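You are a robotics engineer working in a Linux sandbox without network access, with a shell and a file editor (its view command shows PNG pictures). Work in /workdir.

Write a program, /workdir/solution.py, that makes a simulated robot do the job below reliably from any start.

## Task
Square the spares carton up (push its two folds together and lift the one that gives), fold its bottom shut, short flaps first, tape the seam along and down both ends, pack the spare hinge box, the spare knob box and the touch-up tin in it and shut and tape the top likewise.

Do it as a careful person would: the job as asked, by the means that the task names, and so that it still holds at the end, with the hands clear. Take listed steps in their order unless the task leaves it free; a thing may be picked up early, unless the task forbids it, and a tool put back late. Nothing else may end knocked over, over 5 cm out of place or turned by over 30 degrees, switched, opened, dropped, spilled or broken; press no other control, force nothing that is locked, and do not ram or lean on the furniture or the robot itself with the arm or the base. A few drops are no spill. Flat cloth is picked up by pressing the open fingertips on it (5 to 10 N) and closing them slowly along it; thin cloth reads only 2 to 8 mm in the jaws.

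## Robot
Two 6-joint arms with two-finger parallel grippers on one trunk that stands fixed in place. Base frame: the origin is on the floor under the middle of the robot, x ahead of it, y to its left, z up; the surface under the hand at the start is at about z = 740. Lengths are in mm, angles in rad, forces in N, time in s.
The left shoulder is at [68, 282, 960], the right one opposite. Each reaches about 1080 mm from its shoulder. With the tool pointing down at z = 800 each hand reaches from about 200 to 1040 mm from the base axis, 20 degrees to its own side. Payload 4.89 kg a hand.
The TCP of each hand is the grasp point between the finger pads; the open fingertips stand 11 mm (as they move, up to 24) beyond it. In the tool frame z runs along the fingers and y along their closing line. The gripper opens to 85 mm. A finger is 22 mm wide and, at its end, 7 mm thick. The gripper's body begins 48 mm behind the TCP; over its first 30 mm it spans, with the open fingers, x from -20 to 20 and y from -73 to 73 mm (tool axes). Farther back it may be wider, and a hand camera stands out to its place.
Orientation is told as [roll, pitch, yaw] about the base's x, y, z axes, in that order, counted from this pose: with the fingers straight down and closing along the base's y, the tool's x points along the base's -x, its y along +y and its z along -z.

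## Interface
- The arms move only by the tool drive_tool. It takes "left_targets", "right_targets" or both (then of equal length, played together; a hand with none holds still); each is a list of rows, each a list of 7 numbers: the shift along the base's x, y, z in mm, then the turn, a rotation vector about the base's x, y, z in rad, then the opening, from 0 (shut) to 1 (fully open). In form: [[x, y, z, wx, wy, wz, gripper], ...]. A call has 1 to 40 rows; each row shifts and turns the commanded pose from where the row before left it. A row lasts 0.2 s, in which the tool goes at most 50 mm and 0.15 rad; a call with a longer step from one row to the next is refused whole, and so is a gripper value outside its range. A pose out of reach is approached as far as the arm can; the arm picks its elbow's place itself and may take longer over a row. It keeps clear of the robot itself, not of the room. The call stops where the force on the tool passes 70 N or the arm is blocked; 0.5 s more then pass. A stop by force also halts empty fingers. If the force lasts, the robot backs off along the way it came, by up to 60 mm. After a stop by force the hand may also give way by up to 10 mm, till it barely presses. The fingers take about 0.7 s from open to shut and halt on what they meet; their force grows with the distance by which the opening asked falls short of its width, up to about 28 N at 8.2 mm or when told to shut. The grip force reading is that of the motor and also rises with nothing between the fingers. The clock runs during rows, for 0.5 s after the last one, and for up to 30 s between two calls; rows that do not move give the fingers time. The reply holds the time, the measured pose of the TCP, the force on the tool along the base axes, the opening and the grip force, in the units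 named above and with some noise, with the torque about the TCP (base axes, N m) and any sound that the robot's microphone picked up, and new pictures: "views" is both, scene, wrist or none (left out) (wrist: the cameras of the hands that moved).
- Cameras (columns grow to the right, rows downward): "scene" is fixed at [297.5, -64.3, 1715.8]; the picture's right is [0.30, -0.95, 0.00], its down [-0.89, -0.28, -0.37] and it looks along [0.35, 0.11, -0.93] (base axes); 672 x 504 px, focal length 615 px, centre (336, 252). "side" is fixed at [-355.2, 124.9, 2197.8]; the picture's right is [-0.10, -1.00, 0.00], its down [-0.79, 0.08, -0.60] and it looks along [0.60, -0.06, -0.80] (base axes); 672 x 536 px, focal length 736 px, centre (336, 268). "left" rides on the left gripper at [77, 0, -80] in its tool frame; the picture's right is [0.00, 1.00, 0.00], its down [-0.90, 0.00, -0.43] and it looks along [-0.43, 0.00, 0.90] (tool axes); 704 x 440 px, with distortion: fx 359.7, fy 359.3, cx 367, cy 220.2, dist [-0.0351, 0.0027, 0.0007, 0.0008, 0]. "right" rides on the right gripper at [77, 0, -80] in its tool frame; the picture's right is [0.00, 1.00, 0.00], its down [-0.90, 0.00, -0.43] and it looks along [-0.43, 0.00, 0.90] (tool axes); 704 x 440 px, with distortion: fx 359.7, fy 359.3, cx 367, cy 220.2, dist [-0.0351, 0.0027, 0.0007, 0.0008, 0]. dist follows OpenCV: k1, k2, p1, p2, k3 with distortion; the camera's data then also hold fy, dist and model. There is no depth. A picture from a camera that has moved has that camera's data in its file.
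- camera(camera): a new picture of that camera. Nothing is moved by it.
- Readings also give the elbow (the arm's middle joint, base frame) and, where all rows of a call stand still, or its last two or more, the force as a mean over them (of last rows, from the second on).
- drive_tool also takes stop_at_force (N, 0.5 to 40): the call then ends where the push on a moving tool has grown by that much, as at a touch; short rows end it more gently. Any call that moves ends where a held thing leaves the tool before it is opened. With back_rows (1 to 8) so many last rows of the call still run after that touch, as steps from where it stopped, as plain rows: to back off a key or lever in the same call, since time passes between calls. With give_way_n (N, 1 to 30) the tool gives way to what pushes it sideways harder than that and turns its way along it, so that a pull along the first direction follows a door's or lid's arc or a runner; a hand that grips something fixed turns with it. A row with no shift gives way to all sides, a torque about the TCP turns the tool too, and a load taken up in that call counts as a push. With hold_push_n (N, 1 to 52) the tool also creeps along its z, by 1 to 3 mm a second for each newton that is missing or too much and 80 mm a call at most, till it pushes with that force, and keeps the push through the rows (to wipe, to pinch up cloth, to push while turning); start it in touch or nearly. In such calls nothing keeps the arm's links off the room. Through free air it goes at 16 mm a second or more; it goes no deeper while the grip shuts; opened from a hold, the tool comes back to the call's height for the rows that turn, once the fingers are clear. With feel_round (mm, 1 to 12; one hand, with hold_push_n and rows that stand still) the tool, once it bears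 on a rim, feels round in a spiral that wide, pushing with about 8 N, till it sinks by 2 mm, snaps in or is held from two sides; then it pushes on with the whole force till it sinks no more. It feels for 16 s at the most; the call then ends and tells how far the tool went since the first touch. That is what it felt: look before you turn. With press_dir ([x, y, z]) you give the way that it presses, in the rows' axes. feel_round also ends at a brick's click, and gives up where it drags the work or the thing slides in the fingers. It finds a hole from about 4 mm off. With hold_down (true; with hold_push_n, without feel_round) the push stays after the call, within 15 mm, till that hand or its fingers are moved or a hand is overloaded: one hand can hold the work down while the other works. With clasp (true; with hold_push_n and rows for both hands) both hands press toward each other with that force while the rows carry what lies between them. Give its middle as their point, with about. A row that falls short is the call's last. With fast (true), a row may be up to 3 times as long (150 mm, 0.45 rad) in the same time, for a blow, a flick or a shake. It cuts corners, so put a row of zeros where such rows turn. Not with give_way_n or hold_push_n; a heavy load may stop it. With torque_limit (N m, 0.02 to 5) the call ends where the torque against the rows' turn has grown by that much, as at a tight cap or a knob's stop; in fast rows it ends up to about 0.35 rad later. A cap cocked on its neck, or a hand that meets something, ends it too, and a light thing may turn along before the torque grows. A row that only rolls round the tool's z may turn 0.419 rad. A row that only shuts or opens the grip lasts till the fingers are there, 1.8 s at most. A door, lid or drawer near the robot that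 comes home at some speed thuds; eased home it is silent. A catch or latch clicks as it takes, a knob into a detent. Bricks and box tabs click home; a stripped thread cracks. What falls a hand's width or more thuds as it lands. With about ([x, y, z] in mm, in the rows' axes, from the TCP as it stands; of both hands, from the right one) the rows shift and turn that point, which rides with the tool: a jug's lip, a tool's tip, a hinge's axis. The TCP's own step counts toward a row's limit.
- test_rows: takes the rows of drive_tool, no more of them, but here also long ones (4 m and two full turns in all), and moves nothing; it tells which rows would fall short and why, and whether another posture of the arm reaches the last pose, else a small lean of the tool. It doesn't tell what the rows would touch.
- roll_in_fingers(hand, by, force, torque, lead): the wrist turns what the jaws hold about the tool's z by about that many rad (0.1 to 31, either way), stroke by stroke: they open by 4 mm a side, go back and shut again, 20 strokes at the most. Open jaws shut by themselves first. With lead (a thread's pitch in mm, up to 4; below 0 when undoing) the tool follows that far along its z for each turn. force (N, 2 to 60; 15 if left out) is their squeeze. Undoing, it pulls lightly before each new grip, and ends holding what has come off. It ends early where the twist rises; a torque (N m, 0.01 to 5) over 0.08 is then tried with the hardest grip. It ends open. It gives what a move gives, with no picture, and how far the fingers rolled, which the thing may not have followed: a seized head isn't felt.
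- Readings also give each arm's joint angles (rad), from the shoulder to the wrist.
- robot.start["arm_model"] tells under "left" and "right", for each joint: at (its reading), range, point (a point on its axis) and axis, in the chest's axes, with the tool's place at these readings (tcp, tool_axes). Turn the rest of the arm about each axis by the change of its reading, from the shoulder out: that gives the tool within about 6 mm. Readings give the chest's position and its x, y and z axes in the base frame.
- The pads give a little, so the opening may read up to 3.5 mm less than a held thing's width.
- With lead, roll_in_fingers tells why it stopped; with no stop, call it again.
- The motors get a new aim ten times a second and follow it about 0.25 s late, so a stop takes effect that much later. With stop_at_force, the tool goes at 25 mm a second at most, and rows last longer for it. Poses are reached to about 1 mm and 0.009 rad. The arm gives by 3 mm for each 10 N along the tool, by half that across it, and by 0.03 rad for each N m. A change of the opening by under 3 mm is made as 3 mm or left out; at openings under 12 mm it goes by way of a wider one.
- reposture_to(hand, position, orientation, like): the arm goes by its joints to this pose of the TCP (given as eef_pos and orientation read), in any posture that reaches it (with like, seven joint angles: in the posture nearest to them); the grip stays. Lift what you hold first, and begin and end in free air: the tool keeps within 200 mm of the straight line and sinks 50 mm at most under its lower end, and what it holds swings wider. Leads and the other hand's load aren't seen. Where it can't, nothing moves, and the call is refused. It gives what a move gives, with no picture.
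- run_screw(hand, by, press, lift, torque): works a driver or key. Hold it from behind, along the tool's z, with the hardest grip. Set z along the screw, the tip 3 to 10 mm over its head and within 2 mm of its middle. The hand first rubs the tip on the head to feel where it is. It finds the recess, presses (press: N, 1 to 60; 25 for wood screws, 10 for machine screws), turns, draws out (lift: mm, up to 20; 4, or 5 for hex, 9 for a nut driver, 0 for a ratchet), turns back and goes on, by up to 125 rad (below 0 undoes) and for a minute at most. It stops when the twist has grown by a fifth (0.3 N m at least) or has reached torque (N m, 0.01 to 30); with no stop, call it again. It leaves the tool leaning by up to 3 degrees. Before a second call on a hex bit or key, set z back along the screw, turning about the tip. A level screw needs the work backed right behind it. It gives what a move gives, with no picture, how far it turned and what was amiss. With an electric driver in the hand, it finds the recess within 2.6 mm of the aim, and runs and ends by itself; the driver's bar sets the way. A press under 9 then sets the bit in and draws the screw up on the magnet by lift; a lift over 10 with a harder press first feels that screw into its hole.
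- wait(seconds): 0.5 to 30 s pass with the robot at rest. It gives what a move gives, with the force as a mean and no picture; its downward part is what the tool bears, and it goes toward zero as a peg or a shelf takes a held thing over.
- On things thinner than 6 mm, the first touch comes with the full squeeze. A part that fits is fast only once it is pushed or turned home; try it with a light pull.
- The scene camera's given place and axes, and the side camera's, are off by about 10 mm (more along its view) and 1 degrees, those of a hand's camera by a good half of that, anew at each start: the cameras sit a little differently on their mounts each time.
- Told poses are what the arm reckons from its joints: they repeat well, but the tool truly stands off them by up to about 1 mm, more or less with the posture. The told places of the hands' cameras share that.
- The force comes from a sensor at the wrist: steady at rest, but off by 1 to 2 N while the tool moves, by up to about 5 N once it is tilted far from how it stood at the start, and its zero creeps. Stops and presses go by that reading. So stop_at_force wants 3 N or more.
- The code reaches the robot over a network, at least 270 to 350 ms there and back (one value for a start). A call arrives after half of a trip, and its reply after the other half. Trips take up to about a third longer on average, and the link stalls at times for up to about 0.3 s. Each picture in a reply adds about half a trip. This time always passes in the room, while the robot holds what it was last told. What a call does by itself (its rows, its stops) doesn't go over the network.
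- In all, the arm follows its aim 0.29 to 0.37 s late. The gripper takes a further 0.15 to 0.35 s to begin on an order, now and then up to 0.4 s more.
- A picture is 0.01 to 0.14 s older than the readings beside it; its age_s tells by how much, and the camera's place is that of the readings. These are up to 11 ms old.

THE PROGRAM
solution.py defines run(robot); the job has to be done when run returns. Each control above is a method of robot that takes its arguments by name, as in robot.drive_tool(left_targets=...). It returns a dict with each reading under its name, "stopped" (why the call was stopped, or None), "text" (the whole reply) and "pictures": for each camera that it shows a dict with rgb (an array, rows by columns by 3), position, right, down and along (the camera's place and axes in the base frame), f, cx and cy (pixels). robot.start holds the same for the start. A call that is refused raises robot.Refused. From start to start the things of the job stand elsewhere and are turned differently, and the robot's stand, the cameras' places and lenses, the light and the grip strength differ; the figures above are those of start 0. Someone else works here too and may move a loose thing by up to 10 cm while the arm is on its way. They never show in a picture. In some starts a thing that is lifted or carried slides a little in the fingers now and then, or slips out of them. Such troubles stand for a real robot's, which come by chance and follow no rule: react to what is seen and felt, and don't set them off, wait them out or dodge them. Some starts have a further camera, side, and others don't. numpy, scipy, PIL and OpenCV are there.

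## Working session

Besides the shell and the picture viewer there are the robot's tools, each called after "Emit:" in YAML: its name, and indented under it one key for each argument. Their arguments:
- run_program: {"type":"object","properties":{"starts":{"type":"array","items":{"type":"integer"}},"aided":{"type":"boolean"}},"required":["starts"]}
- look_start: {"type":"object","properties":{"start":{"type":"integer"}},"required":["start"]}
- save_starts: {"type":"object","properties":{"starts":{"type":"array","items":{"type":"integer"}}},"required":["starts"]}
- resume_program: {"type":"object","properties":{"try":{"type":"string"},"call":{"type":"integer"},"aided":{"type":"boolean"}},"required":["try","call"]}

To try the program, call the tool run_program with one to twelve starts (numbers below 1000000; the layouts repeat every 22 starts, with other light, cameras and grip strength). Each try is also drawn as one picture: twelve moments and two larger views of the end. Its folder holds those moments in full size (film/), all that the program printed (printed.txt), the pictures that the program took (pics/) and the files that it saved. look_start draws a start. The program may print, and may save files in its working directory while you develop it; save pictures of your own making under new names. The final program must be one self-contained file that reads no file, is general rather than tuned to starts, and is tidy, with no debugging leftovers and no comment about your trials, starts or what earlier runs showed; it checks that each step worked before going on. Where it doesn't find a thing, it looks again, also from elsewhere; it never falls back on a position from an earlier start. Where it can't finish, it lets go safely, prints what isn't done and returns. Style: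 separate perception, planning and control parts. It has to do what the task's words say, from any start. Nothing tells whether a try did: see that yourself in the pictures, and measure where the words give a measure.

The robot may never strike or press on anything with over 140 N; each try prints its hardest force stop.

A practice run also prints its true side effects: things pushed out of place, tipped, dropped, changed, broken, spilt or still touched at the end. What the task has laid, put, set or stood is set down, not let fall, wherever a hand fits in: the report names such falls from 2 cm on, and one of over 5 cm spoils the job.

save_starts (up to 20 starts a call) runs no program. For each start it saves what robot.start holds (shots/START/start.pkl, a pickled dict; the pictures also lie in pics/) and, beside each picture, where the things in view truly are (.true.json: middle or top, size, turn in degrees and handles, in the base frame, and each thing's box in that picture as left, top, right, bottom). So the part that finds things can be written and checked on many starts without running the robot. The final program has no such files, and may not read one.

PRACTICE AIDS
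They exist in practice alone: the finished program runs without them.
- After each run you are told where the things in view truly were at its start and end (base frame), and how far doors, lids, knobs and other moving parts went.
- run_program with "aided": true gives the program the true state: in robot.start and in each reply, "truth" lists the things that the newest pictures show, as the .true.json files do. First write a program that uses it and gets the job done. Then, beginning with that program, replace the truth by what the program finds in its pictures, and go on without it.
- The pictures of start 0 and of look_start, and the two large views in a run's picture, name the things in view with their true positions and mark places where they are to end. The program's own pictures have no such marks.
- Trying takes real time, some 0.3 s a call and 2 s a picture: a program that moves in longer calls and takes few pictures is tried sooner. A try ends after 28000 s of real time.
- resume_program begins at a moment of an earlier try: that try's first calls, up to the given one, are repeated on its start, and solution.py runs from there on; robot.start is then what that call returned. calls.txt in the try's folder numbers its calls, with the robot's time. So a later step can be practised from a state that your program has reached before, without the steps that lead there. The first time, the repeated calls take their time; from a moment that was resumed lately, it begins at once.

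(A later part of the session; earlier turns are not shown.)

```bash
cd /workdir; cat src/c_planning.py
```

```text
# ======================================================================================
# Planning: kinematics and clearance
# ======================================================================================

JOINT_RANGE = np.array([[-2.967, 2.967], [-1.658, 1.955], [0.035, 2.862],
                        [-1.152, 4.765], [0.05, 2.967], [-3.054, 3.054]])
RIGHT_BASE = np.array([60.0, -420.0, 960.0])  # the left arm is the right one's mirror image
MIRROR = np.diag([1.0, -1.0, 1.0])
UPPER_ARM, FOREARM, WRIST_LINK, TOOL_LENGTH = 425.0, 392.0, 100.0, 242.0
SIDE_STEPS = (138.0, -131.0, 127.0)  # sideways offsets at the shoulder, elbow and wrist
FLANGE = np.array([[-1.0, 0, 0], [0, 0, 1], [0, 1, 0]])


def _about_x(a):
    c, s = math.cos(a), math.sin(a)
    return np.array([[1, 0, 0], [0, c, -s], [0, s, c]])


def _about_y(a):
    c, s = math.cos(a), math.sin(a)
    return np.array([[c, 0, s], [0, 1, 0], [-s, 0, c]])


def _about_z(a):
    c, s = math.cos(a), math.sin(a)
    return np.array([[c, -s, 0], [s, c, 0], [0, 0, 1]])


def arm_points(hand, q):
    """The corners of the arm's chain from its base to the TCP, and the tool's axes."""
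    plane = _about_z(q[0])
    upper = plane @ _about_y(q[1])
    fore = upper @ _about_y(q[2])
    wrist = fore @ _about_y(-q[3])
    R = wrist @ _about_x(-q[4]) @ _about_y(q[5]) @ FLANGE
    side = plane[:, 1]
    points = np.cumsum([RIGHT_BASE, side * SIDE_STEPS[0], upper[:, 2] * UPPER_ARM, side * SIDE_STEPS[1],
                        fore[:, 2] * FOREARM, side * SIDE_STEPS[2], wrist[:, 0] * WRIST_LINK,
                        R[:, 2] * TOOL_LENGTH], axis=0)
    return (points @ MIRROR, MIRROR @ R @ MIRROR) if hand == "left" else (points, R)


def joints_for(hand, pose):
    """The six joint angles that reach a pose with the elbow up, or None."""
    p, R = (MIRROR @ pose.p, MIRROR @ pose.R @ MIRROR) if hand == "left" else pose[:2]
    wrist = p - R[:, 2] * TOOL_LENGTH - RIGHT_BASE
    radius, side = math.hypot(wrist[0], wrist[1]), sum(SIDE_STEPS)
    if radius <= side:
        return None
    q0 = math.atan2(wrist[1], wrist[0]) - math.asin(side / radius)
    wrist, M = _about_z(-q0) @ wrist, _about_z(-q0) @ R @ FLANGE.T
    q4 = math.acos(np.clip(M[1, 1], -1, 1))
    pitch, q5 = math.atan2(-M[0, 1], -M[2, 1]), math.atan2(-M[1, 0], M[1, 2])
    x, z = wrist[0] - WRIST_LINK * math.cos(pitch), wrist[2] + WRIST_LINK * math.sin(pitch)
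    bend = (x * x + z * z - UPPER_ARM ** 2 - FOREARM ** 2) / (2 * UPPER_ARM * FOREARM)
    if abs(bend) > 1:
        return None
    q2 = math.acos(bend)
    q1 = math.atan2(x, z) - math.atan2(FOREARM * math.sin(q2), UPPER_ARM + FOREARM * bend)
    middle = JOINT_RANGE[3].mean()
    return np.array([q0, q1, q2, middle + wrap(q1 + q2 - pitch - middle), q4, q5])


def joint_margin(q):
    """How far the nearest joint is from the end of its range."""
    if q is None:
        return -1.0
    return float(min((q - JOINT_RANGE[:, 0]).min(), (JOINT_RANGE[:, 1] - q).min()))


def reaches(hand, *poses, margin=0.15):
    return all(joint_margin(joints_for(hand, pose)) >= margin for pose in poses)


def balls(a, b, radius, count):
    """A row of spheres (x, y, z, radius) from one point to another."""
    return np.column_stack([np.linspace(a, b, count), np.full(count, float(radius))])


def hand_balls(g):
    """Spheres round the gripper and its camera, in the tool's frame."""
    finger, link = 42.5 * g + 4, 39 + 11 * g
    return np.vstack([balls((0, 0, -255), (0, 0, -115), 43, 5),
                      balls((0, -link, -58), (0, link, -58), 23, 4),
                      balls((-38, 0, -100), (80, 0, -100), 26, 4),
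                      balls((0, finger, -25), (0, finger, 4), 12, 3),
                      balls((0, -finger, -25), (0, -finger, 4), 12, 3)])


def arm_balls(hand, q, g, load=None):
    """Spheres round an arm from its upper arm on; a load's spheres are given in the tool's frame."""
    points, R = arm_points(hand, q)
    tool = hand_balls(g) if load is None else np.vstack([hand_balls(g), load])
    tool[:, :3] = points[-1] + tool[:, :3] @ R.T
    return np.vstack([balls(points[1], points[2], 58, 9), balls(points[2], points[3], 60, 3),
                      balls(points[3], points[4], 44, 10), balls(points[4], points[5], 49, 4),
                      balls(points[5], points[6], 48, 3), tool])


TRUNK = np.vstack([balls((0, 0, 900), (20, 0, 1450), 50, 10), balls((60, -80, 1480), (60, 80, 1480), 75, 4),
                   balls((60, -330, 850), (60, 330, 850), 55, 12)])


class Block(NamedTuple):
    """A box to keep clear of."""
    middle: np.ndarray
    R: np.ndarray
    half: np.ndarray

    @staticmethod
    def on(site, low, high):
        low, high = np.array(low, float), np.array(high, float)
        return Block(site.world((low + high) / 2), site.R, (high - low) / 2)

    def gap(self, spheres):
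        d = np.abs((spheres[:, :3] - self.middle) @ self.R) - self.half
        outside = np.linalg.norm(np.maximum(d, 0), axis=1) + np.minimum(d.max(axis=1), 0)
        return float((outside - spheres[:, 3]).min())


def balls_gap(a, b):
    return float((np.linalg.norm(a[:, None, :3] - b[None, :, :3], axis=2) - a[:, None, 3] - b[None, :, 3]).min())


def furniture(table):
    """The leaflet, the rack behind it and the cabinet, placed from the table's near corner."""
    slope = math.atan2(96, 265)
    return {"leaflet": Block(table.at(440, 408, 125), table.R @ _about_x(-slope), np.array([260, 21, 141])),
            "leaflet's stand": Block.on(table, (180, 420, 0), (700, 600, 230)),
            "rack": Block.on(table, (-20, 850, 0), (900, 1300, 260)),
            "cabinet": Block.on(table, (-800, 415, -740), (-110, 1300, 160))}


def table_block(table):
    return Block.on(table, (0, 0, -30), (1500, 1500, 0))


def thing_block(thing, site):
    half = np.array([thing.length, thing.width, 0]) / (2.3 if thing is TIN else 2)
    return Block.on(site.shifted(thing.middle, 0), -half, half + Z * thing.height)


def carton_block(site, form):
    corners = carton_panels(form).reshape(-1, 3)
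    return Block.on(site, corners.min(axis=0), corners.max(axis=0))


def clearance(joints, openings, blocks, loads=None):
    """The smallest gap from the arms to each other, the trunk and the blocks.

    A joint near the end of its range counts as a small gap, too.
    """
    gaps, arms = [], []
    for hand, q in joints.items():
        gaps.append(150 * joint_margin(q))
        if q is not None:
            arms.append(arm_balls(hand, q, openings[hand], (loads or {}).get(hand)))
            gaps += [block.gap(arms[-1]) for block in blocks] + [balls_gap(arms[-1][9:], TRUNK)]
    if len(arms) == 2:
        gaps.append(balls_gap(*arms))
    return min(gaps)


def pose_clearance(poses, blocks, loads=None):
    return clearance({hand: joints_for(hand, pose) for hand, pose in poses.items()},
                     {hand: 1.0 if pose.g is None else pose.g for hand, pose in poses.items()}, blocks, loads)


def first_free(hand, poses, blocks):
    """The first of the poses that leaves the arm enough room."""
    for pose in poses:
        if pose_clearance({hand: pose}, blocks) >= 15:
            return pose
    raise Trouble(f"no room for the {hand} arm")


def rest_pose(hand):
    """Out of the way, high at the robot's side."""
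    side = 1 if hand == "left" else -1
    return Pose(np.array([430.0, side * 520.0, 1170.0]), TOOL_DOWN)


def plan_travel(start, goal, openings, blocks, loads):
    """Poses for both hands that lead through free air, by the joints, to the goal poses.

    start holds both hands' poses, goal those of the hands that are to move.
    """
    def raised(poses, height):
        lifted = {hand: poses[hand].moved(Z * height) for hand in goal}
        return {hand: pose if reaches(hand, pose) else poses[hand] for hand, pose in lifted.items()}

    if not all(reaches(hand, pose, margin=0.03) for hand, pose in goal.items()):
        raise Trouble("a pose is out of reach")
    rest = {hand: rest_pose(hand) for hand in goal}
    options = [[], [raised(goal, 80)], [raised(start, 80)], [raised(start, 80), raised(goal, 80)],
               [raised(start, 180), raised(goal, 180)], [rest], [raised(start, 100), rest, raised(goal, 100)]]
    options += [[{hand: rest[hand]}, {other: goal[other]}] for hand in goal for other in goal if other != hand]
    options += [[{other: goal[other]}] for other in goal if len(goal) == 2]

    def sweep(vias):
        now, states = {hand: joints_for(hand, start[hand]) for hand in HANDS}, []
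        for via in [*vias, goal]:
            then = {**now, **{hand: joints_for(hand, pose) for hand, pose in via.items()}}
            if any(q is None for q in [*now.values(), *then.values()]):
                return []
            count = 1 + int(max(np.abs(then[hand] - now[hand]).max() for hand in HANDS) / 0.12)
            states += [{hand: now[hand] + (then[hand] - now[hand]) * k / count for hand in HANDS}
                       for k in range(1, count + 1)]
            now = then
        return states

    ends = min(clearance({hand: joints_for(hand, poses[hand]) for hand in HANDS}, openings, blocks, loads)
               for poses in (start, {**start, **goal}))
    best_gap, best = -5.0 + min(ends, 0.0), None
    for vias in options:
        states = sweep(vias)
        gap = min((clearance(state, openings, blocks, loads) for state in states), default=-math.inf)
        if gap > best_gap:
            best_gap, best = gap, states
        if best_gap >= min(25.0, ends - 2.0):
            break
    if best is None:
        raise Trouble("no free way for the arms")
    path = [{hand: arm_points(hand, state[hand]) for hand in goal} for state in best[:-1]]
    return [{hand: Pose(points[-1], R, goal[hand].g) for hand, (points, R) in step.items()} for step in path] + [goal]


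# ======================================================================================
# Planning: where the hands go in each step
# ======================================================================================

ENDS = (("left", -1.0), ("right", 1.0))  # which hand works at which end of the carton
SIDES = (("left", 1.0), ("right", -1.0))  # ... and at which of its long sides


def tip_length(g):
    """How far the fingertips stand beyond the TCP at an opening."""
    return float(np.interp(g, [0.2, 0.4, 0.6, 0.8, 1.0], [24, 23, 21, 17, 11]))


def tips_on(point, normal, R, g):
    """The pose in which the fingertips' leading edge touches a surface at this point."""
    edge = 11 * np.clip(-6 * (normal @ R[:, 0]), -1, 1)
    return Pose(point - R[:, 2] * tip_length(g) - R[:, 0] * edge, R, g)


def leaning(out, lean):
    """Fingers down, with the wrist leaning outward and the camera on the outer side."""
    return axes(-Z * math.cos(lean) - out * math.sin(lean), out)


def fold_poses(flat, gap=0.0, height=0.0, right_lean=rad(1)):
    """The fingers' flanks beside the two folds of the flat carton."""
    reach = {"left": LENGTH / 2, "right": LENGTH / 2 + WIDTH - 10 * math.tan(right_lean - rad(1))}
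    poses = {}
    for hand, sign in ENDS:
        R = leaning(flat.e1 * sign, right_lean if hand == "right" else rad(1))
        tip = flat.at(sign * (reach[hand] + gap), 0, 2 + height)
        poses[hand] = Pose(tip - R[:, 2] * 23 + R[:, 0] * 11, R, 0.4)
    return poses


def opening_poses(site, angle, squeeze=0.0, ease=0.0):
    """The right hand behind the rising fold and the left at the other, with the end walls at this many degrees."""
    flat = fold_poses(site)
    fold = site.at(LENGTH / 2 + WIDTH * math.cos(rad(angle)), 0, 4 + WIDTH * math.sin(rad(angle)))
    R = turn(site.e2, -rad(np.interp(angle, [25, 90, 150], [0, 42, 55]))) @ flat["right"].R
    aside, overlap = np.interp(angle, [6, 45], [11.5, 14]), np.interp(angle, [6, 45], [14, 10])
    right = Pose(fold + R[:, 0] * (aside - squeeze) - R[:, 2] * (overlap + ease), R, 0.4)
    tilt = turn(site.e2, -rad(np.interp(angle, [30, 100], [0, 30])))
    heel = -Z * 23 - site.e1 * 11
    left = Pose(flat["left"].p + heel - tilt @ heel + site.e1 * squeeze, tilt @ flat["left"].R, 0.4)
    return {"left": left, "right": right}


CLASP_LEAN = rad(32)
CLASP_SWING = (rad(52), rad(-38))  # where a quarter turn of the hands begins and ends
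CARRY_SWING = rad(18)


def clasp_poses(site, height, swing, gaps=(0.0, 0.0), back=0.0):
    """Both hands' fingertips on the middles of the end walls; swing leans them toward the robot."""
    up, poses = turn(site.e1, swing) @ Z, {}
    for (hand, sign), gap in zip(ENDS, gaps):
        out = site.e1 * sign
        R = axes(-up * math.cos(CLASP_LEAN) - out * math.sin(CLASP_LEAN), out)
        poses[hand] = tips_on(site.at(sign * (LENGTH / 2 + BOARD + gap), 0, height), out, R, 0.8).backed(back)
    return poses


def flap_tips(crease, out, angle, radius, lean, g, gap=0.0):
    """Fingertips on the outside of a flap that is bent inward by this many degrees from upright."""
    along = Z * math.cos(rad(angle)) - out * math.sin(rad(angle))
    normal = out * math.cos(rad(angle)) + Z * math.sin(rad(angle))
    return tips_on(crease + along * radius + normal * (BOARD + gap), normal, leaning(out, lean), g)


OVERBEND = 168.0  # degrees


def short_flap_poses(site, middle, angle, gap=0.0):
    """Both hands on the short flaps; middle is the height of the middle of the walls."""
    lean = rad(np.interp(angle, [120, 170], [25, 0]))
    return {hand: flap_tips(site.at(sign * LENGTH / 2, 0, middle + SHORT_CREASE), site.e1 * sign,
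                            angle, 55, lean, 0.6, gap) for hand, sign in ENDS}


def long_flap_poses(site, middle, angle, gap=0.0):
    """Both hands on the faces of the long flaps, in line with each other."""
    return {hand: flap_tips(site.at(0, sign * WIDTH / 2, middle + LONG_CREASE), site.e2 * sign,
                            angle, 58, rad(25), 1.0, gap) for hand, sign in SIDES}


def seam_hold_pose(site, middle, gap=0.0):
    """The left hand's fingers, one on each long flap, near the left end."""
    return tips_on(site.at(-70, 0, middle + HALF_SHUT + gap), Z, leaning(-site.e1, rad(45)), 0.8)


def side_hold_pose(site, middle, gap=0.0):
    """The left hand's fingers on the far long flap, out of the tape gun's way."""
    out = site.e2 * math.cos(rad(35)) - site.e1 * math.sin(rad(35))
    return tips_on(site.at(0, 68, middle + HALF_SHUT + gap), Z, leaning(out, rad(38)), 0.15)


GUN_SLANT = rad(48)  # the hand leans back over the handle, which then rests against the palm
GUN_IN_TOOL = axes(-Z * math.cos(GUN_SLANT) + X * math.sin(GUN_SLANT), X).T
GUN_BALLS = np.vstack([balls((-140, -16.5, 0), (-30, -16.5, 0), 18, 5), balls(ROLL, ROLL, 58, 1),
                       balls((60, -30, -15), (135, -40, -15), 18, 4)])
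GUN_LOAD = np.column_stack([(GUN_BALLS[:, :3] - HANDLE) @ GUN_IN_TOOL.T, GUN_BALLS[:, 3]])
GUN_OPENING = 0.6
TILT_FIRST, TILT_LAST = 70.0, -10.0  # degrees, at the end wall where the tape begins and where it ends
TAPE_LEG = 66.0


def gun_grasp_pose(gun):
    return Pose(gun.world(HANDLE + Z * GUN_HEIGHT), gun.R @ GUN_IN_TOOL.T)


def can_grasp(grasp):
    return reaches("right", grasp, grasp.backed(90), grasp.moved(Z * 90), margin=0.25)


def gun_drag_pose(gun):
    """A grip on the end of the handle, turned as far as the arm needs to reach a gun that lies far off."""
    butt = gun.shifted(-120, HANDLE[1])
    for yaw in (0, -5, 5, -10, 10, -15, 15, -20, -25):
        pose = Pose(butt.at(0, 0, GUN_HEIGHT), butt.shifted(0, 0, rad(yaw)).R @ GUN_IN_TOOL.T)
        if can_grasp(pose):
            return pose
    raise Trouble("the tape gun is out of reach")


def gun_rest(home, spare=0.0):
    """The place most like the gun's own at which the arm can lay it down and take it up, with reach to spare."""
    toward = unit((RIGHT_BASE - home.origin) * (1, 1, 0))
    for share in np.arange(0, 3, 0.05):
        for sign in (-1, 1):
            site = Site(home.origin + toward * 50 * share, home.yaw + sign * rad(26) * share)
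            if can_grasp(gun_grasp_pose(site)):
                return Site(site.origin + toward * spare, site.yaw)
    raise Trouble("the tape gun's place is out of reach")


class Station(NamedTuple):
    """A place of the roller's middle (along the carton, height), the way off the card there, and the gun's tilt."""
    place: np.ndarray
    normal: np.ndarray
    tilt: float


def seam_stations(top):
    """The roller's way in three parts: up the right end and onto the top, along the top, and down the left end."""
    end = LENGTH / 2 + BOARD

    def station(along, height, degrees, tilt):
        normal = np.array([math.cos(rad(degrees)), math.sin(rad(degrees))])
        return Station(np.array([along, height]) + normal * ROLLER_RADIUS, normal, tilt)

    leg, corner = np.linspace(top - TAPE_LEG, top - 6, 6), (20, 45, 70, 90)
    first = ([station(end, height, 0, TILT_FIRST) for height in leg]
             + [station(end - 1, top - 1, angle, TILT_FIRST) for angle in corner]
             + [station(along, top, 90, TILT_FIRST) for along in (112, 98, 80, 60)])
    second = [station(along, top, 90, np.interp(along, [0, 60], [TILT_LAST, TILT_FIRST]))
              for along in (60, 48, 36, 24, 12, 0, -20, -40, -60, -80, -98, -112)]
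    third = ([station(1 - end, top - 1, 180 - angle, TILT_LAST) for angle in corner[::-1]]
             + [station(-end, height, 180, TILT_LAST) for height in leg[::-1]])
    return first, second, third


def taping_pose(site, along, height, tilt):
    """The right hand's pose with the gun upright over the seam and its roller's middle at this place."""
    slope = rad(50 + tilt)
    nose = site.e1 * math.cos(slope) - Z * math.sin(slope)
    back = site.e1 * math.sin(slope) + Z * math.cos(slope)
    gun = np.column_stack([nose, back, np.cross(nose, back)])
    return Pose(site.at(along, 0, height) + gun @ (HANDLE - ROLLER), gun @ GUN_IN_TOOL.T, 0.0)


HOVER = 80.0  # how high over its grasp the hand looks at an item
CARRY_HEIGHT = 70.0


def item_grasp_pose(place, item, height=0.0):
    """From above across the item's width; place.e1 runs along its length, on the camera's side.

    A box is taken off its middle and the tin with a leaning wrist, so that the hand fits between the long flaps.
    """
    aside, depth, lean = (0, 2, rad(19)) if item is TIN else (10, 13, 0.0)
    return Pose(place.at(aside, 0, item.height - depth + height), leaning(place.e1, lean))


def item_opening(item):
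    return (item.width + 14) / 85


def choose_grasp(item, site, blocks, hand_now):
    """The way round to take an item that leaves the hand most room, and that room."""
    yaws = np.arange(12) * math.pi / 6 if item is TIN else (site.yaw, site.yaw + math.pi)

    def room(place):
        grasp = item_grasp_pose(place, item).opened(item_opening(item))
        gap = min(25, *(pose_clearance({"left": grasp.moved(Z * height)}, blocks) for height in (0, HOVER)))
        return gap - np.linalg.norm(turn_between(hand_now.R, grasp.R))

    place = max((Site(site.origin, yaw) for yaw in yaws), key=room)
    return place, room(place)


def packing_place(site, item):
    """Where an item lies in the carton, and how high its foot is.

    All lie across the middle, the small box on the large one, where the short flaps swing past them.
    """
    across, yaw, foot = {HINGE_BOX: (-31.5, 90, BOARD), KNOB_BOX: (-31.5, 90, BOARD + HINGE_BOX.height),
                         TIN: (53, -90, BOARD)}[item]
    return site.shifted(0, across, rad(yaw)), foot


PARKING_LANE = 90.0  # from the table's left edge; this strip leads past the leaflet


def is_parked(table, site):
    along, back, _ = table.local(site.origin)
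    return along < 160 and back > 450


def parking_place(table, item, blocks):
    """The farthest free place on the strip of table to the left of the leaflet."""
    for back in range(690, 450, -10):
        place = table.shifted(PARKING_LANE, back, math.pi)
        grasp = item_grasp_pose(place, item).opened(item_opening(item))
        if pose_clearance({"left": grasp}, blocks) >= 12:
            return place
    raise Trouble(f"no free place for the {item.name}")


CAMERA_PLACE = np.array([77.0, 0.0, -80.0])  # of a hand's camera, in the tool's frame
CLEAR_SIGHT = axes((-0.25, 0.0, 0.968), Y)  # the line of sight that passes well over the fingers


def look_pose(eye, target, right):
    """The pose that puts the hand's camera at eye, looking at target, with this way to the picture's right."""
    R = axes(target - eye, right) @ CLEAR_SIGHT.T
    return Pose(eye - R @ CAMERA_PLACE, R, 1.0)


def overhead_poses(hand, target, distance, right):
    """Poses that look down on a point: from straight above, then from farther and farther toward the shoulder."""
    shoulder = MIRROR @ RIGHT_BASE if hand == "left" else RIGHT_BASE
    home = unit((shoulder - target) * (1, 1, 0))
    for slant in np.radians([0, 8, 16, 24, 32, 40]):
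        eye = target + distance * (Z * math.cos(slant) + home * math.sin(slant))
        for roll in (0, 180, 30, -30, 150, -150):
            yield look_pose(eye, target, turn(Z, rad(roll)) @ right)


def end_view_poses(hand, site, form, higher=0.0):
    """Poses that look at the hand's end of the opened carton from outside and above."""
    sign = dict(ENDS)[hand]
    end, top = (carton_panels(form)[..., 0] * sign).max(), form.top + higher
    for out, up in ((150, 170), (115, 200), (70, 230)):
        for aside in (0, 50, -50, 100, -100):
            yield look_pose(site.at(sign * (end + out), aside, top + up), site.at(sign * end, 0, form.top - 30),
                            -site.e2 * sign)


AHEAD = Site((300, 0), rad(-45))  # round here the search for the table's corner begins
LOOKOUTS = (("left", 170, 190), ("right", 800, 200), ("left", 430, 170), ("left", 90, 560))  # on the table


def survey_poses(hand, table):
    """Views of the leaflet and the table round it from all sides, with the wrist rolled this way and that."""
    leaflet = (420, 380, 110)
    spots = {"left": [((150, 150, 440), (170, 190, 0), 90), ((110, 150, 320), leaflet, 90), ((200, 90, 400), leaflet, 30),
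                      ((290, 20, 290), leaflet, 0), ((410, 40, 300), leaflet, -60), ((300, 170, 400), leaflet, -90)],
             "right": [((740, 100, 400), (800, 200, 0), -60), ((660, 100, 320), leaflet, -45), ((470, 170, 420), leaflet, -90),
                       ((450, 10, 290), leaflet, 0), ((270, 110, 340), leaflet, 30), ((360, 70, 400), leaflet, 90)]}
    for eye, target, roll in spots[hand]:
        eye, target = table.world(eye), table.world(target)
        yield look_pose(eye, target, turn(target - eye, rad(roll)) @ -table.e1)


def _turning_gaps(site, blocks):
    first, last = CLASP_SWING
    yield pose_clearance(fold_poses(site, 12), blocks)
    yield pose_clearance(clasp_poses(site, HALF_WIDE, first, (15, 85), 30), blocks)
    for height, swing in ((HALF_OPEN, first), (HALF_OPEN, last), (HALF_SHUT, last), (HALF_OPEN, CARRY_SWING)):
        yield pose_clearance(clasp_poses(site, height, swing, (15, 15), 50), blocks)
        yield pose_clearance(clasp_poses(site, height, swing), blocks)


def _taping_gaps(site, blocks):
    loads, wall = {"right": GUN_LOAD}, LENGTH / 2 + BOARD + ROLLER_RADIUS
    for middle in (HALF_OPEN, HALF_SHUT):
        top = middle + HALF_SHUT
        for along, height in ((-wall, top + 12), (-wall, top - TAPE_LEG)):
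            yield 15 + pose_clearance({"left": side_hold_pose(site, middle),
                                       "right": taping_pose(site, along, height, TILT_LAST)}, blocks, loads)
        yield pose_clearance({"left": seam_hold_pose(site, middle),
                              "right": taping_pose(site, wall + 25, top - TAPE_LEG, TILT_FIRST)}, blocks, loads)
        yield pose_clearance(clasp_poses(site, middle, CARRY_SWING, (15, 15), 50), blocks)
        yield pose_clearance(short_flap_poses(site, middle, 0, 15), blocks)
        yield pose_clearance(long_flap_poses(site, middle, 0, 15), blocks)


def choose_site(table, gaps, yaws):
    """The place near the table's front edge that leaves the arms the most room in the given poses."""
    blocks, least, best = furniture(table).values(), math.inf, None
    for along in range(180, 460, 20):
        for yaw in yaws:
            site = table.shifted(along, 140, rad(yaw))
            crowding = sum(math.exp(-gap / 8) for gap in gaps(site, blocks))
            if crowding < least:
                least, best = crowding, site
    if min(gaps(best, blocks)) < 0:
        raise Trouble("no room to work on the table")
    return best


def choose_sites(table):
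    """Where the carton is squared and turned over, and where it is folded, packed and taped."""
    return choose_site(table, _turning_gaps, (-20, -27, -34)), choose_site(table, _taping_gaps, (0, 4, 8, -4))
```

```bash
cd /workdir; cat src/d_control.py
```

```text
# ======================================================================================
# Control: moving the arms
# ======================================================================================

class Slipped(Trouble):
    """A held thing left the fingers."""


class Arms:
    """Drives the hands through absolute poses and keeps the newest readings."""

    def __init__(self, robot):
        self.robot, self.reply = robot, robot.start
        self.aim = {hand: self.pose(hand) for hand in HANDS}
        self.blocks = {}  # what travel keeps clear of, by name
        self.loads = {}  # hand -> spheres round what it holds
        self.heard = ""

    def pose(self, hand):
        R = Rotation.from_euler("xyz", self.reply[hand + "_orientation"]).as_matrix() @ TOOL_DOWN
        return Pose(np.array(self.reply[hand + "_eef_pos"], float), R, min(1.0, max(0.0, self.width(hand) / 85)))

    def width(self, hand):
        return float(self.reply[hand + "_width"])

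    def force(self, hand):
        return np.array(self.reply[hand + "_contact_force"], float)

    def holds(self, hand):
        """Whether something keeps the fingers from closing as far as they are told to."""
        return self.width(hand) > max(10.0, 85 * self.aim[hand].g + 1.5)

    def forget_aims(self, hands=HANDS):
        for hand in hands:
            self.aim[hand] = self.pose(hand).opened(self.aim[hand].g)

    def _steps(self, path, step, twist):
        """The path cut into steps that are short enough for one row each."""
        now, steps = {hand: self.aim[hand] for hand in path[0]}, []
        for poses in path:
            shifts = {hand: pose.p - now[hand].p for hand, pose in poses.items()}
            turns = {hand: turn_between(now[hand].R, pose.R) for hand, pose in poses.items()}
            count = max(1, *(math.ceil(np.linalg.norm(v) / step) for v in shifts.values()),
                        *(math.ceil(np.linalg.norm(v) / twist) for v in turns.values()))
            for k in range(1, count + 1):
                steps.append({hand: Pose(now[hand].p + shifts[hand] * k / count,
                                         Rotation.from_rotvec(turns[hand] * k / count).as_matrix() @ now[hand].R,
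                                         now[hand].g if pose.g is None else pose.g) for hand, pose in poses.items()})
            now = steps[-1]
        return steps

    def _drive(self, steps, options):
        targets = {}
        for hand in steps[0]:
            poses = [self.aim[hand]] + [poses[hand] for poses in steps]
            targets[hand + "_targets"] = [
                [round(float(v), 6) for v in (*(b.p - a.p), *turn_between(a.R, b.R), b.g)]
                for a, b in zip(poses, poses[1:])]
        self.reply = self.robot.drive_tool(**targets, **options)
        self.heard += str(self.reply.get("heard") or "")
        self.aim.update(steps[-1])
        return self.reply["stopped"]

    def move(self, path, step=45.0, twist=0.14, settle=0, touch=None):
        """Goes in straight lines through one or more sets of poses {hand: pose}.

        settle adds rows at rest, over which the force is averaged. With touch, the move ends
        where the push has grown by that much; the result tells whether it did.
        """
        steps = self._steps(path if isinstance(path, list) else [path], step, twist)
        steps += [steps[-1]] * settle
        options = {} if touch is None else {"stop_at_force": touch}
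        while steps:
            stopped = self._drive(steps[:40], options)
            if not stopped:
                steps = steps[40:]
                continue
            self.forget_aims()
            if "as much as was asked" in stopped:
                return True
            if "left the tool" not in stopped:
                raise Trouble(stopped)
            if any(f"({hand} hand)" in stopped for hand in self.loads):
                raise Slipped("a held thing left the fingers")
            reached = np.argmin([sum(np.linalg.norm(pose.p - self.aim[hand].p) for hand, pose in poses.items())
                                 for poses in steps[:40]])
            steps = self._steps(steps[reached:], step, twist)
        for hand in HANDS:
            if np.linalg.norm(self.pose(hand).p - self.aim[hand].p) > 25:
                self.forget_aims([hand])
                raise Trouble(f"the {hand} hand fell short")
        return False

    def shift(self, hand, by, **how):
        return self.move({hand: self.aim[hand].moved(by)}, **how)

    def grip(self, hand, g):
        self.move({hand: self.aim[hand].opened(g)}, settle=1)

    def travel(self, goal):
        """Goes through free air to the poses, round the known blocks."""
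        openings = {hand: max(self.aim[hand].g, goal.get(hand, self.aim[hand]).g or 0.0) for hand in HANDS}
        path = plan_travel(self.aim, goal, openings, self.blocks.values(), self.loads)
        self.move(path, step=30.0 if self.loads else 45.0, settle=2)
        self.forget_aims(goal)

    def rest(self, *hands):
        goal = {hand: rest_pose(hand) for hand in hands or HANDS}
        if any(np.linalg.norm(pose.p - self.aim[hand].p) > 10 for hand, pose in goal.items()):
            self.travel(goal)

    def draw_back(self):
        """Takes both hands out of whatever they are low over: back along the fingers, then up."""
        self.forget_aims()
        for hand in HANDS:
            pose = self.aim[hand]
            path = [pose.backed(25), pose.backed(25).moved(Z * 110)]
            if pose.p[2] < TABLE_Z + 330 and reaches(hand, *path, margin=0.05):
                self.move([{hand: pose} for pose in path], step=15)

    def press_down(self, hand, pose, push):
        """Goes to the pose and on downward until the hand pushes with this force; tells how deep it got."""
        free = self.force(hand)
        self.move({hand: pose}, step=8, settle=2)
        for _ in range(8):
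            missing = push - (self.force(hand)[2] - free[2])
            if missing < 1:
                break
            self.shift(hand, -Z * min(0.6 * missing, 3.0), settle=2)
        return pose.p[2] - self.pose(hand).p[2]


# ======================================================================================
# Control: the carton
# ======================================================================================

def raised(poses, height):
    return {hand: pose.moved(Z * height) for hand, pose in poses.items()}


def feel_forces(arms):
    return {hand: arms.force(hand) for hand in HANDS}


def pinch_force(arms, site, free):
    """How hard the hands push toward each other along the carton."""
    return np.mean([sign * (arms.force(hand) - free[hand]) @ site.e1 for hand, sign in ENDS])


def come_in(arms, poses):
    """The last stretch toward a thing, on which nothing should be touched."""
    if arms.move(poses, step=10, touch=6, settle=2):
        raise Trouble("a hand met something on its way in")


def flank_folds(arms, flat, right_lean=rad(1)):
    arms.travel(fold_poses(flat, 12, 40, right_lean))
    come_in(arms, fold_poses(flat, 12, 0, right_lean))


def slide_flat(arms, flat, site):
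    """Takes the flat carton between the hands by its two folds and slides it to the site."""
    leans = [rad(lean) for lean in range(1, -40, -4)
             if reaches("right", *(fold_poses(flat, 12, height, rad(lean))["right"] for height in (0, 40)), margin=0.3)]
    if not leans:
        raise Trouble("the carton's far fold is out of reach")
    flank_folds(arms, flat, leans[0])
    arms.move(fold_poses(flat, -1, 0, leans[0]), step=4, settle=1)
    trace("pinch", arms)
    arms.move([fold_poses(flat.towards(site, k / 8), -1, 0, leans[0]) for k in range(1, 9)], step=15)
    arms.move([fold_poses(site, 10, 0, leans[0]), fold_poses(site, 10, 60, leans[0])], step=10)


def square_up(arms, site):
    """Pushes the folds together and lifts the one that gives, past square so that it stays near it."""
    flank_folds(arms, site)
    free, squeeze = feel_forces(arms), 1.0
    arms.move(fold_poses(site, -squeeze), step=3, settle=2)
    for lift in range(2, 16, 2):
        if pinch_force(arms, site, free) < 24:
            squeeze += 1.2
        poses = fold_poses(site, -squeeze)
        arms.move({"left": poses["left"], "right": poses["right"].moved(Z * lift)}, step=1, settle=2)
        trace("squeeze", arms)
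    if pinch_force(arms, site, free) < 4:
        arms.move(fold_poses(site, 10, 14), step=5)
        raise Trouble("the folds were not between the hands")
    arms.move([opening_poses(site, 12, 3), opening_poses(site, 20, 1)]
              + [opening_poses(site, angle) for angle in range(30, 101, 10)], step=10)
    trace("100", arms)
    left = arms.aim["left"]
    arms.move([{"left": left.moved(-site.e1 * 25 + Z * 8)}, {"left": left.moved(-site.e1 * 100 + Z * 100)}], step=25)
    arms.move([{"right": opening_poses(site, angle)["right"]} for angle in (110, 120, 130)], step=10, touch=12)
    trace("130", arms)
    arms.move([{"right": opening_poses(site, angle, ease=np.interp(angle, [50, 130], [6, 0]))["right"]}
               for angle in range(120, 39, -10)], step=15)
    arms.shift("right", site.e1 * 40 + Z * 60)


def clasp(arms, site, form, swing):
    """Clasps the carton by its end walls, which squares it; returns how far the hands are told to go into them."""
    gaps = (15.0, 15.0 + 1.2 * form.middle / math.tan(rad(form.skew)))
    arms.travel(clasp_poses(site, form.middle, swing, gaps, 40))
    come_in(arms, clasp_poses(site, form.middle, swing, gaps))
    free = feel_forces(arms)
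    arms.move(clasp_poses(site, form.middle, swing, (6, 6)), step=10)
    for depth in np.arange(2.0, 8.0):
        arms.move(clasp_poses(site, form.middle, swing, (-depth, -depth)), step=3, settle=2)
        if pinch_force(arms, site, free) > 8:
            trace("clasp %g" % depth, arms)
            return depth
    arms.move(clasp_poses(site, form.middle, swing, gaps), step=10)
    raise Trouble("the carton was not between the hands")


def set_carton_down(arms, site, height, swing, depth):
    arms.move(clasp_poses(site, height + 8, swing, (-depth, -depth)), step=10, settle=2)
    trace("over", arms)
    landed = arms.move(clasp_poses(site, height - 12, swing, (-depth, -depth)), step=2, touch=5)
    height = arms.pose("left").p[2] - clasp_poses(site, 0, swing)["left"].p[2]
    trace("down %s %.1f" % (landed, height), arms)
    arms.move(clasp_poses(site, height, swing, (15, 15)), step=4)
    arms.move(clasp_poses(site, height, swing, (15, 15), 70), step=25)


def quarter_turn(arms, start, site, before, after):
    """Rolls the carton away from the robot onto its next face, and sets it down at the site."""
    first, last = CLASP_SWING
    depth = clasp(arms, start, before, first)
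    path = []
    for angle in np.linspace(0, math.pi / 2, 10):
        clear = before.middle * math.cos(angle) + after.middle * math.sin(angle) + 14
        path.append(clasp_poses(start.towards(site, angle / (math.pi / 2)), clear, first - angle, (-depth, -depth)))
    arms.move(path, step=18, twist=0.09)
    set_carton_down(arms, site, after.middle, last, depth)


def carry_carton(arms, start, site, form):
    """Moves the carton to another site, just clear of the table."""
    depth = clasp(arms, start, form, CARRY_SWING)
    arms.move([clasp_poses(start.towards(site, k / 6), form.middle + 8, CARRY_SWING, (-depth, -depth)) for k in range(7)],
              step=15, twist=0.07)
    set_carton_down(arms, site, form.middle, CARRY_SWING, depth)


def fold_short_flaps(arms, site, middle):
    """Bends both short flaps far in, so that they spring back only to about level."""
    arms.travel(raised(short_flap_poses(site, middle, 0, 14), 50))
    come_in(arms, short_flap_poses(site, middle, 0, 14))
    free = feel_forces(arms)
    arms.move([short_flap_poses(site, middle, angle) for angle in np.linspace(0, OVERBEND, 11)], step=12, settle=2)
    trace("short", arms, True)
    felt = min(np.linalg.norm(arms.force(hand) - free[hand]) for hand in HANDS)
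    arms.move([short_flap_poses(site, middle, angle, 3) for angle in np.linspace(OVERBEND, 50, 6)], step=15)
    arms.move(raised(arms.aim, 80))
    trace("short off", arms, True)
    if felt < 1.5:
        raise Trouble("a short flap was not under its hand")


def fold_long_flaps(arms, site, middle):
    """Folds both long flaps at once, so that their pushes cancel."""
    arms.travel(raised(long_flap_poses(site, middle, 0, 14), 50))
    come_in(arms, long_flap_poses(site, middle, 0, 14))
    free = feel_forces(arms)
    arms.move([long_flap_poses(site, middle, angle) for angle in range(0, 91, 10)], step=8, settle=2)
    trace("long", arms, True)
    felt = max(np.linalg.norm(arms.force(hand) - free[hand]) for hand in HANDS)
    arms.move([long_flap_poses(site, middle, angle, 2) for angle in (75, 60, 45, 30)], step=15)
    arms.move(raised(arms.aim, 60))
    trace("long off", arms, True)
    if felt > 20:
        raise Trouble("the long flaps do not go down flat")


# ======================================================================================
# Control: the things to pack
# ======================================================================================

def pick_item(arms, item, place):
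    """Takes an item from the hand's place over it."""
    grasp = item_grasp_pose(place, item)
    arms.move({"left": grasp.moved(Z * 40)}, step=20)
    come_in(arms, {"left": grasp})
    arms.grip("left", (item.width - 5) / 85)
    trace("grip", arms)
    if abs(arms.width("left") - item.width + 1) > 3:
        arms.grip("left", item_opening(item))
        raise Trouble(f"the {item.name} is not between the fingers")
    arms.loads["left"] = balls((-item.length / 2 + 16, 0, 3), (item.length / 2 - 36, 0, 3), 30, 3)
    arms.shift("left", Z * CARRY_HEIGHT, step=20)


def lower_item(arms, item, grasp):
    """Lowers the held item until it stands; tells whether that was at about the height of this pose."""
    landed = arms.move({"left": grasp.moved(-Z * 8)}, step=2, touch=3.5)
    trace("put %s %.1f" % (landed, arms.pose("left").p[2] - grasp.p[2]), arms)
    return landed and arms.pose("left").p[2] - grasp.p[2] < 12


def let_item_go(arms, item):
    del arms.loads["left"]
    arms.grip("left", (item.width + 9) / 85)


def put_item(arms, item, place):
    grasp = item_grasp_pose(place, item)
    arms.travel({"left": grasp.moved(Z * CARRY_HEIGHT)})
    if arms.move({"left": grasp.moved(Z * 14)}, step=5, touch=5, settle=2) or not lower_item(arms, item, grasp):
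        raise Trouble(f"the {item.name} did not come down on the table")
    let_item_go(arms, item)
    arms.move({"left": grasp.moved(Z * HOVER)}, step=25)


def pack_item(arms, item, site):
    """Sets the held item down in the carton and leaves the hand over it."""
    place, foot = packing_place(site, item)
    grasp = item_grasp_pose(place, item)
    way_in = [grasp.moved(Z * 220 + (site.origin - place.origin) / 2), grasp.moved(Z * 110), grasp.moved(Z * (foot + 14))]
    arms.travel({"left": way_in[0]})
    met = arms.move([{"left": pose} for pose in way_in[1:]], step=5, touch=6, settle=2)
    trace("over %s" % met, arms)
    stands = not met and lower_item(arms, item, grasp.moved(Z * foot))
    if stands:
        let_item_go(arms, item)
    arms.move([{"left": pose} for pose in way_in[::-1] if pose.p[2] > arms.aim["left"].p[2]], step=20, settle=1)
    if not stands:
        raise Trouble(f"the {item.name} met something on its way into the carton")


# ======================================================================================
# Control: the tape gun
# ======================================================================================

def grip_handle(arms, grasp):
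    """Grips the tape gun from the hand's place behind the grasp."""
    arms.move({"right": grasp.backed(45)}, step=20)
    come_in(arms, {"right": grasp})
    arms.grip("right", 0.0)
    trace("gun", arms)
    if abs(arms.width("right") - HANDLE_WIDTH) > 4:
        arms.grip("right", GUN_OPENING)
        raise Trouble("the tape gun's handle is not between the fingers")


def leave_handle(arms):
    arms.grip("right", GUN_OPENING)
    arms.move({"right": arms.aim["right"].backed(90)}, step=20)


def drag_gun(arms, gun):
    """Slides a tape gun that lies too far off for the working grip toward the robot; tells where to."""
    site = gun_rest(gun, 20)
    grip_handle(arms, gun_drag_pose(gun))
    arms.move({"right": gun_drag_pose(site)}, step=8, twist=0.05, settle=1)
    leave_handle(arms)
    return site


def pick_gun(arms, gun):
    grip_handle(arms, gun_grasp_pose(gun))
    arms.loads["right"] = GUN_LOAD
    arms.shift("right", Z * 90, step=20)


def put_gun(arms, gun):
    grasp = gun_grasp_pose(gun)
    arms.travel({"right": grasp.moved(Z * 90)})
    arms.move({"right": grasp.moved(Z * 25)}, step=15, settle=2)
    arms.move({"right": grasp.moved(-Z * 4)}, step=3, touch=4)
    trace("gun down %.1f" % (arms.pose("right").p[2] - grasp.p[2]), arms)
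    del arms.loads["right"]
    leave_handle(arms)


class Roller:
    """Keeps the tape gun's roller pressed on the carton, station by station."""

    def __init__(self, arms, site, free):
        self.arms, self.site = arms, site
        self.free = free  # the force readings in free air at the last and at the first tilt
        self.offset = np.zeros(2)  # what the felt forces have added to the stations' places
        self.station = None

    def go(self, station):
        self.station = station
        pose = taping_pose(self.site, *(station.place + self.offset), station.tilt)
        self.arms.move({"right": pose}, step=5, twist=0.07, settle=2)

    def force(self):
        """The carton's force on the roller, along the carton and upward."""
        share = (self.station.tilt - TILT_LAST) / (TILT_FIRST - TILT_LAST)
        return ((self.arms.force("right") - self.free[0] * (1 - share) - self.free[1] * share) @ self.site.R)[[0, 2]]

    def push(self):
        return float(self.force() @ self.station.normal)

    def press(self, push):
        """Moves in or out at the present station until the roller pushes with about this force."""
        normal = self.station.normal
        for _ in range(12):
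            excess = self.push() - push
            if normal[0] < -0.5 and self.force()[1] > 5 + push * normal[1]:  # still hangs on the top's edge
                self.offset = self.offset + (-3, 0)
            else:
                self.offset = self.offset + normal * np.clip(0.8 * excess, -2.5, 3.0)
                if abs(excess) < 1.5:
                    return
            if self.offset @ normal < -20:
                break
            self.go(self.station)
        if self.push() < 2.5:
            raise Trouble("the tape gun's roller does not meet the carton")

    def roll(self, stations, push=4.6):
        """Rolls through the stations; a stretch on which the push was lost is gone over again."""
        for station in stations:
            before = self.station
            self.go(station)
            lost = self.push() < 1.5 and station.normal @ before.normal > 0.99
            note_roll(self)
            self.press(push)
            if lost:
                self.go(before)
                self.go(station)


def start_tape(roller, leg):
    """Presses the tape's end on the wall and rolls upward, harder each time, until the tape is heard to unwind."""
    for push in (6.5, 7.5, 8.5):
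        roller.arms.heard = ""
        roller.go(leg[0])
        roller.press(push)
        roller.roll(leg[1:], push)
        if "rip" in roller.arms.heard:
            return
    raise Trouble("the tape does not stick")


def cut_tape(roller):
    """Tips the gun until its blade is heard to part the tape, or bears on the wall."""
    for tilt in np.arange(TILT_LAST + 5, 14, 3):
        if "snap" in roller.arms.heard or roller.push() > 9:
            break
        roller.go(roller.station._replace(tilt=tilt))
    trace("cut %g %s" % (roller.station.tilt, roller.arms.heard), roller.arms)


def tape_seam(arms, site, middle):
    """Lays one strip from the right end wall over the seam and down the left one, and cuts it."""
    top, end = middle + HALF_SHUT, LENGTH / 2 + BOARD
    first, second, third = seam_stations(top)
    free = []
    for tilt in (TILT_LAST, TILT_FIRST):
        arms.travel({"right": taping_pose(site, end + 45, top + 110, tilt)})
        free.append(arms.force("right"))
    arms.travel({"left": seam_hold_pose(site, middle, 85)})
    sunk = arms.press_down("left", seam_hold_pose(site, middle, -6), 17)
    trace("seam held %.1f" % sunk, arms, True)
    if abs(sunk) > 10:
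        raise Trouble("the flaps are not under the left hand")
    come_in(arms, {"right": taping_pose(site, end + 45, top - TAPE_LEG, TILT_FIRST)})
    roller = Roller(arms, site, free)
    try:
        roller.offset[:] = 2, -3
        start_tape(roller, first[:4])
        roller.roll(first[4:])
        trace("top", arms, True)
        arms.shift("left", Z * 30, step=10)
        arms.move({"left": side_hold_pose(site, middle, 30)}, step=20, twist=0.1, settle=2)
        arms.press_down("left", side_hold_pose(site, middle), 14)
        trace("side held", arms, True)
        roller.roll(second)
        roller.offset[0], arms.heard = -1, ""
        roller.roll(third, 4.0)
        cut_tape(roller)
    finally:
        if roller.station and "right" in arms.loads:
            along, height = roller.station.place + roller.station.normal * 25
            arms.move([{"right": taping_pose(site, along, z, roller.station.tilt)} for z in (height + 5, top + 70)], step=15)
    arms.move({"left": side_hold_pose(site, middle, 30).backed(60)}, step=15)
```

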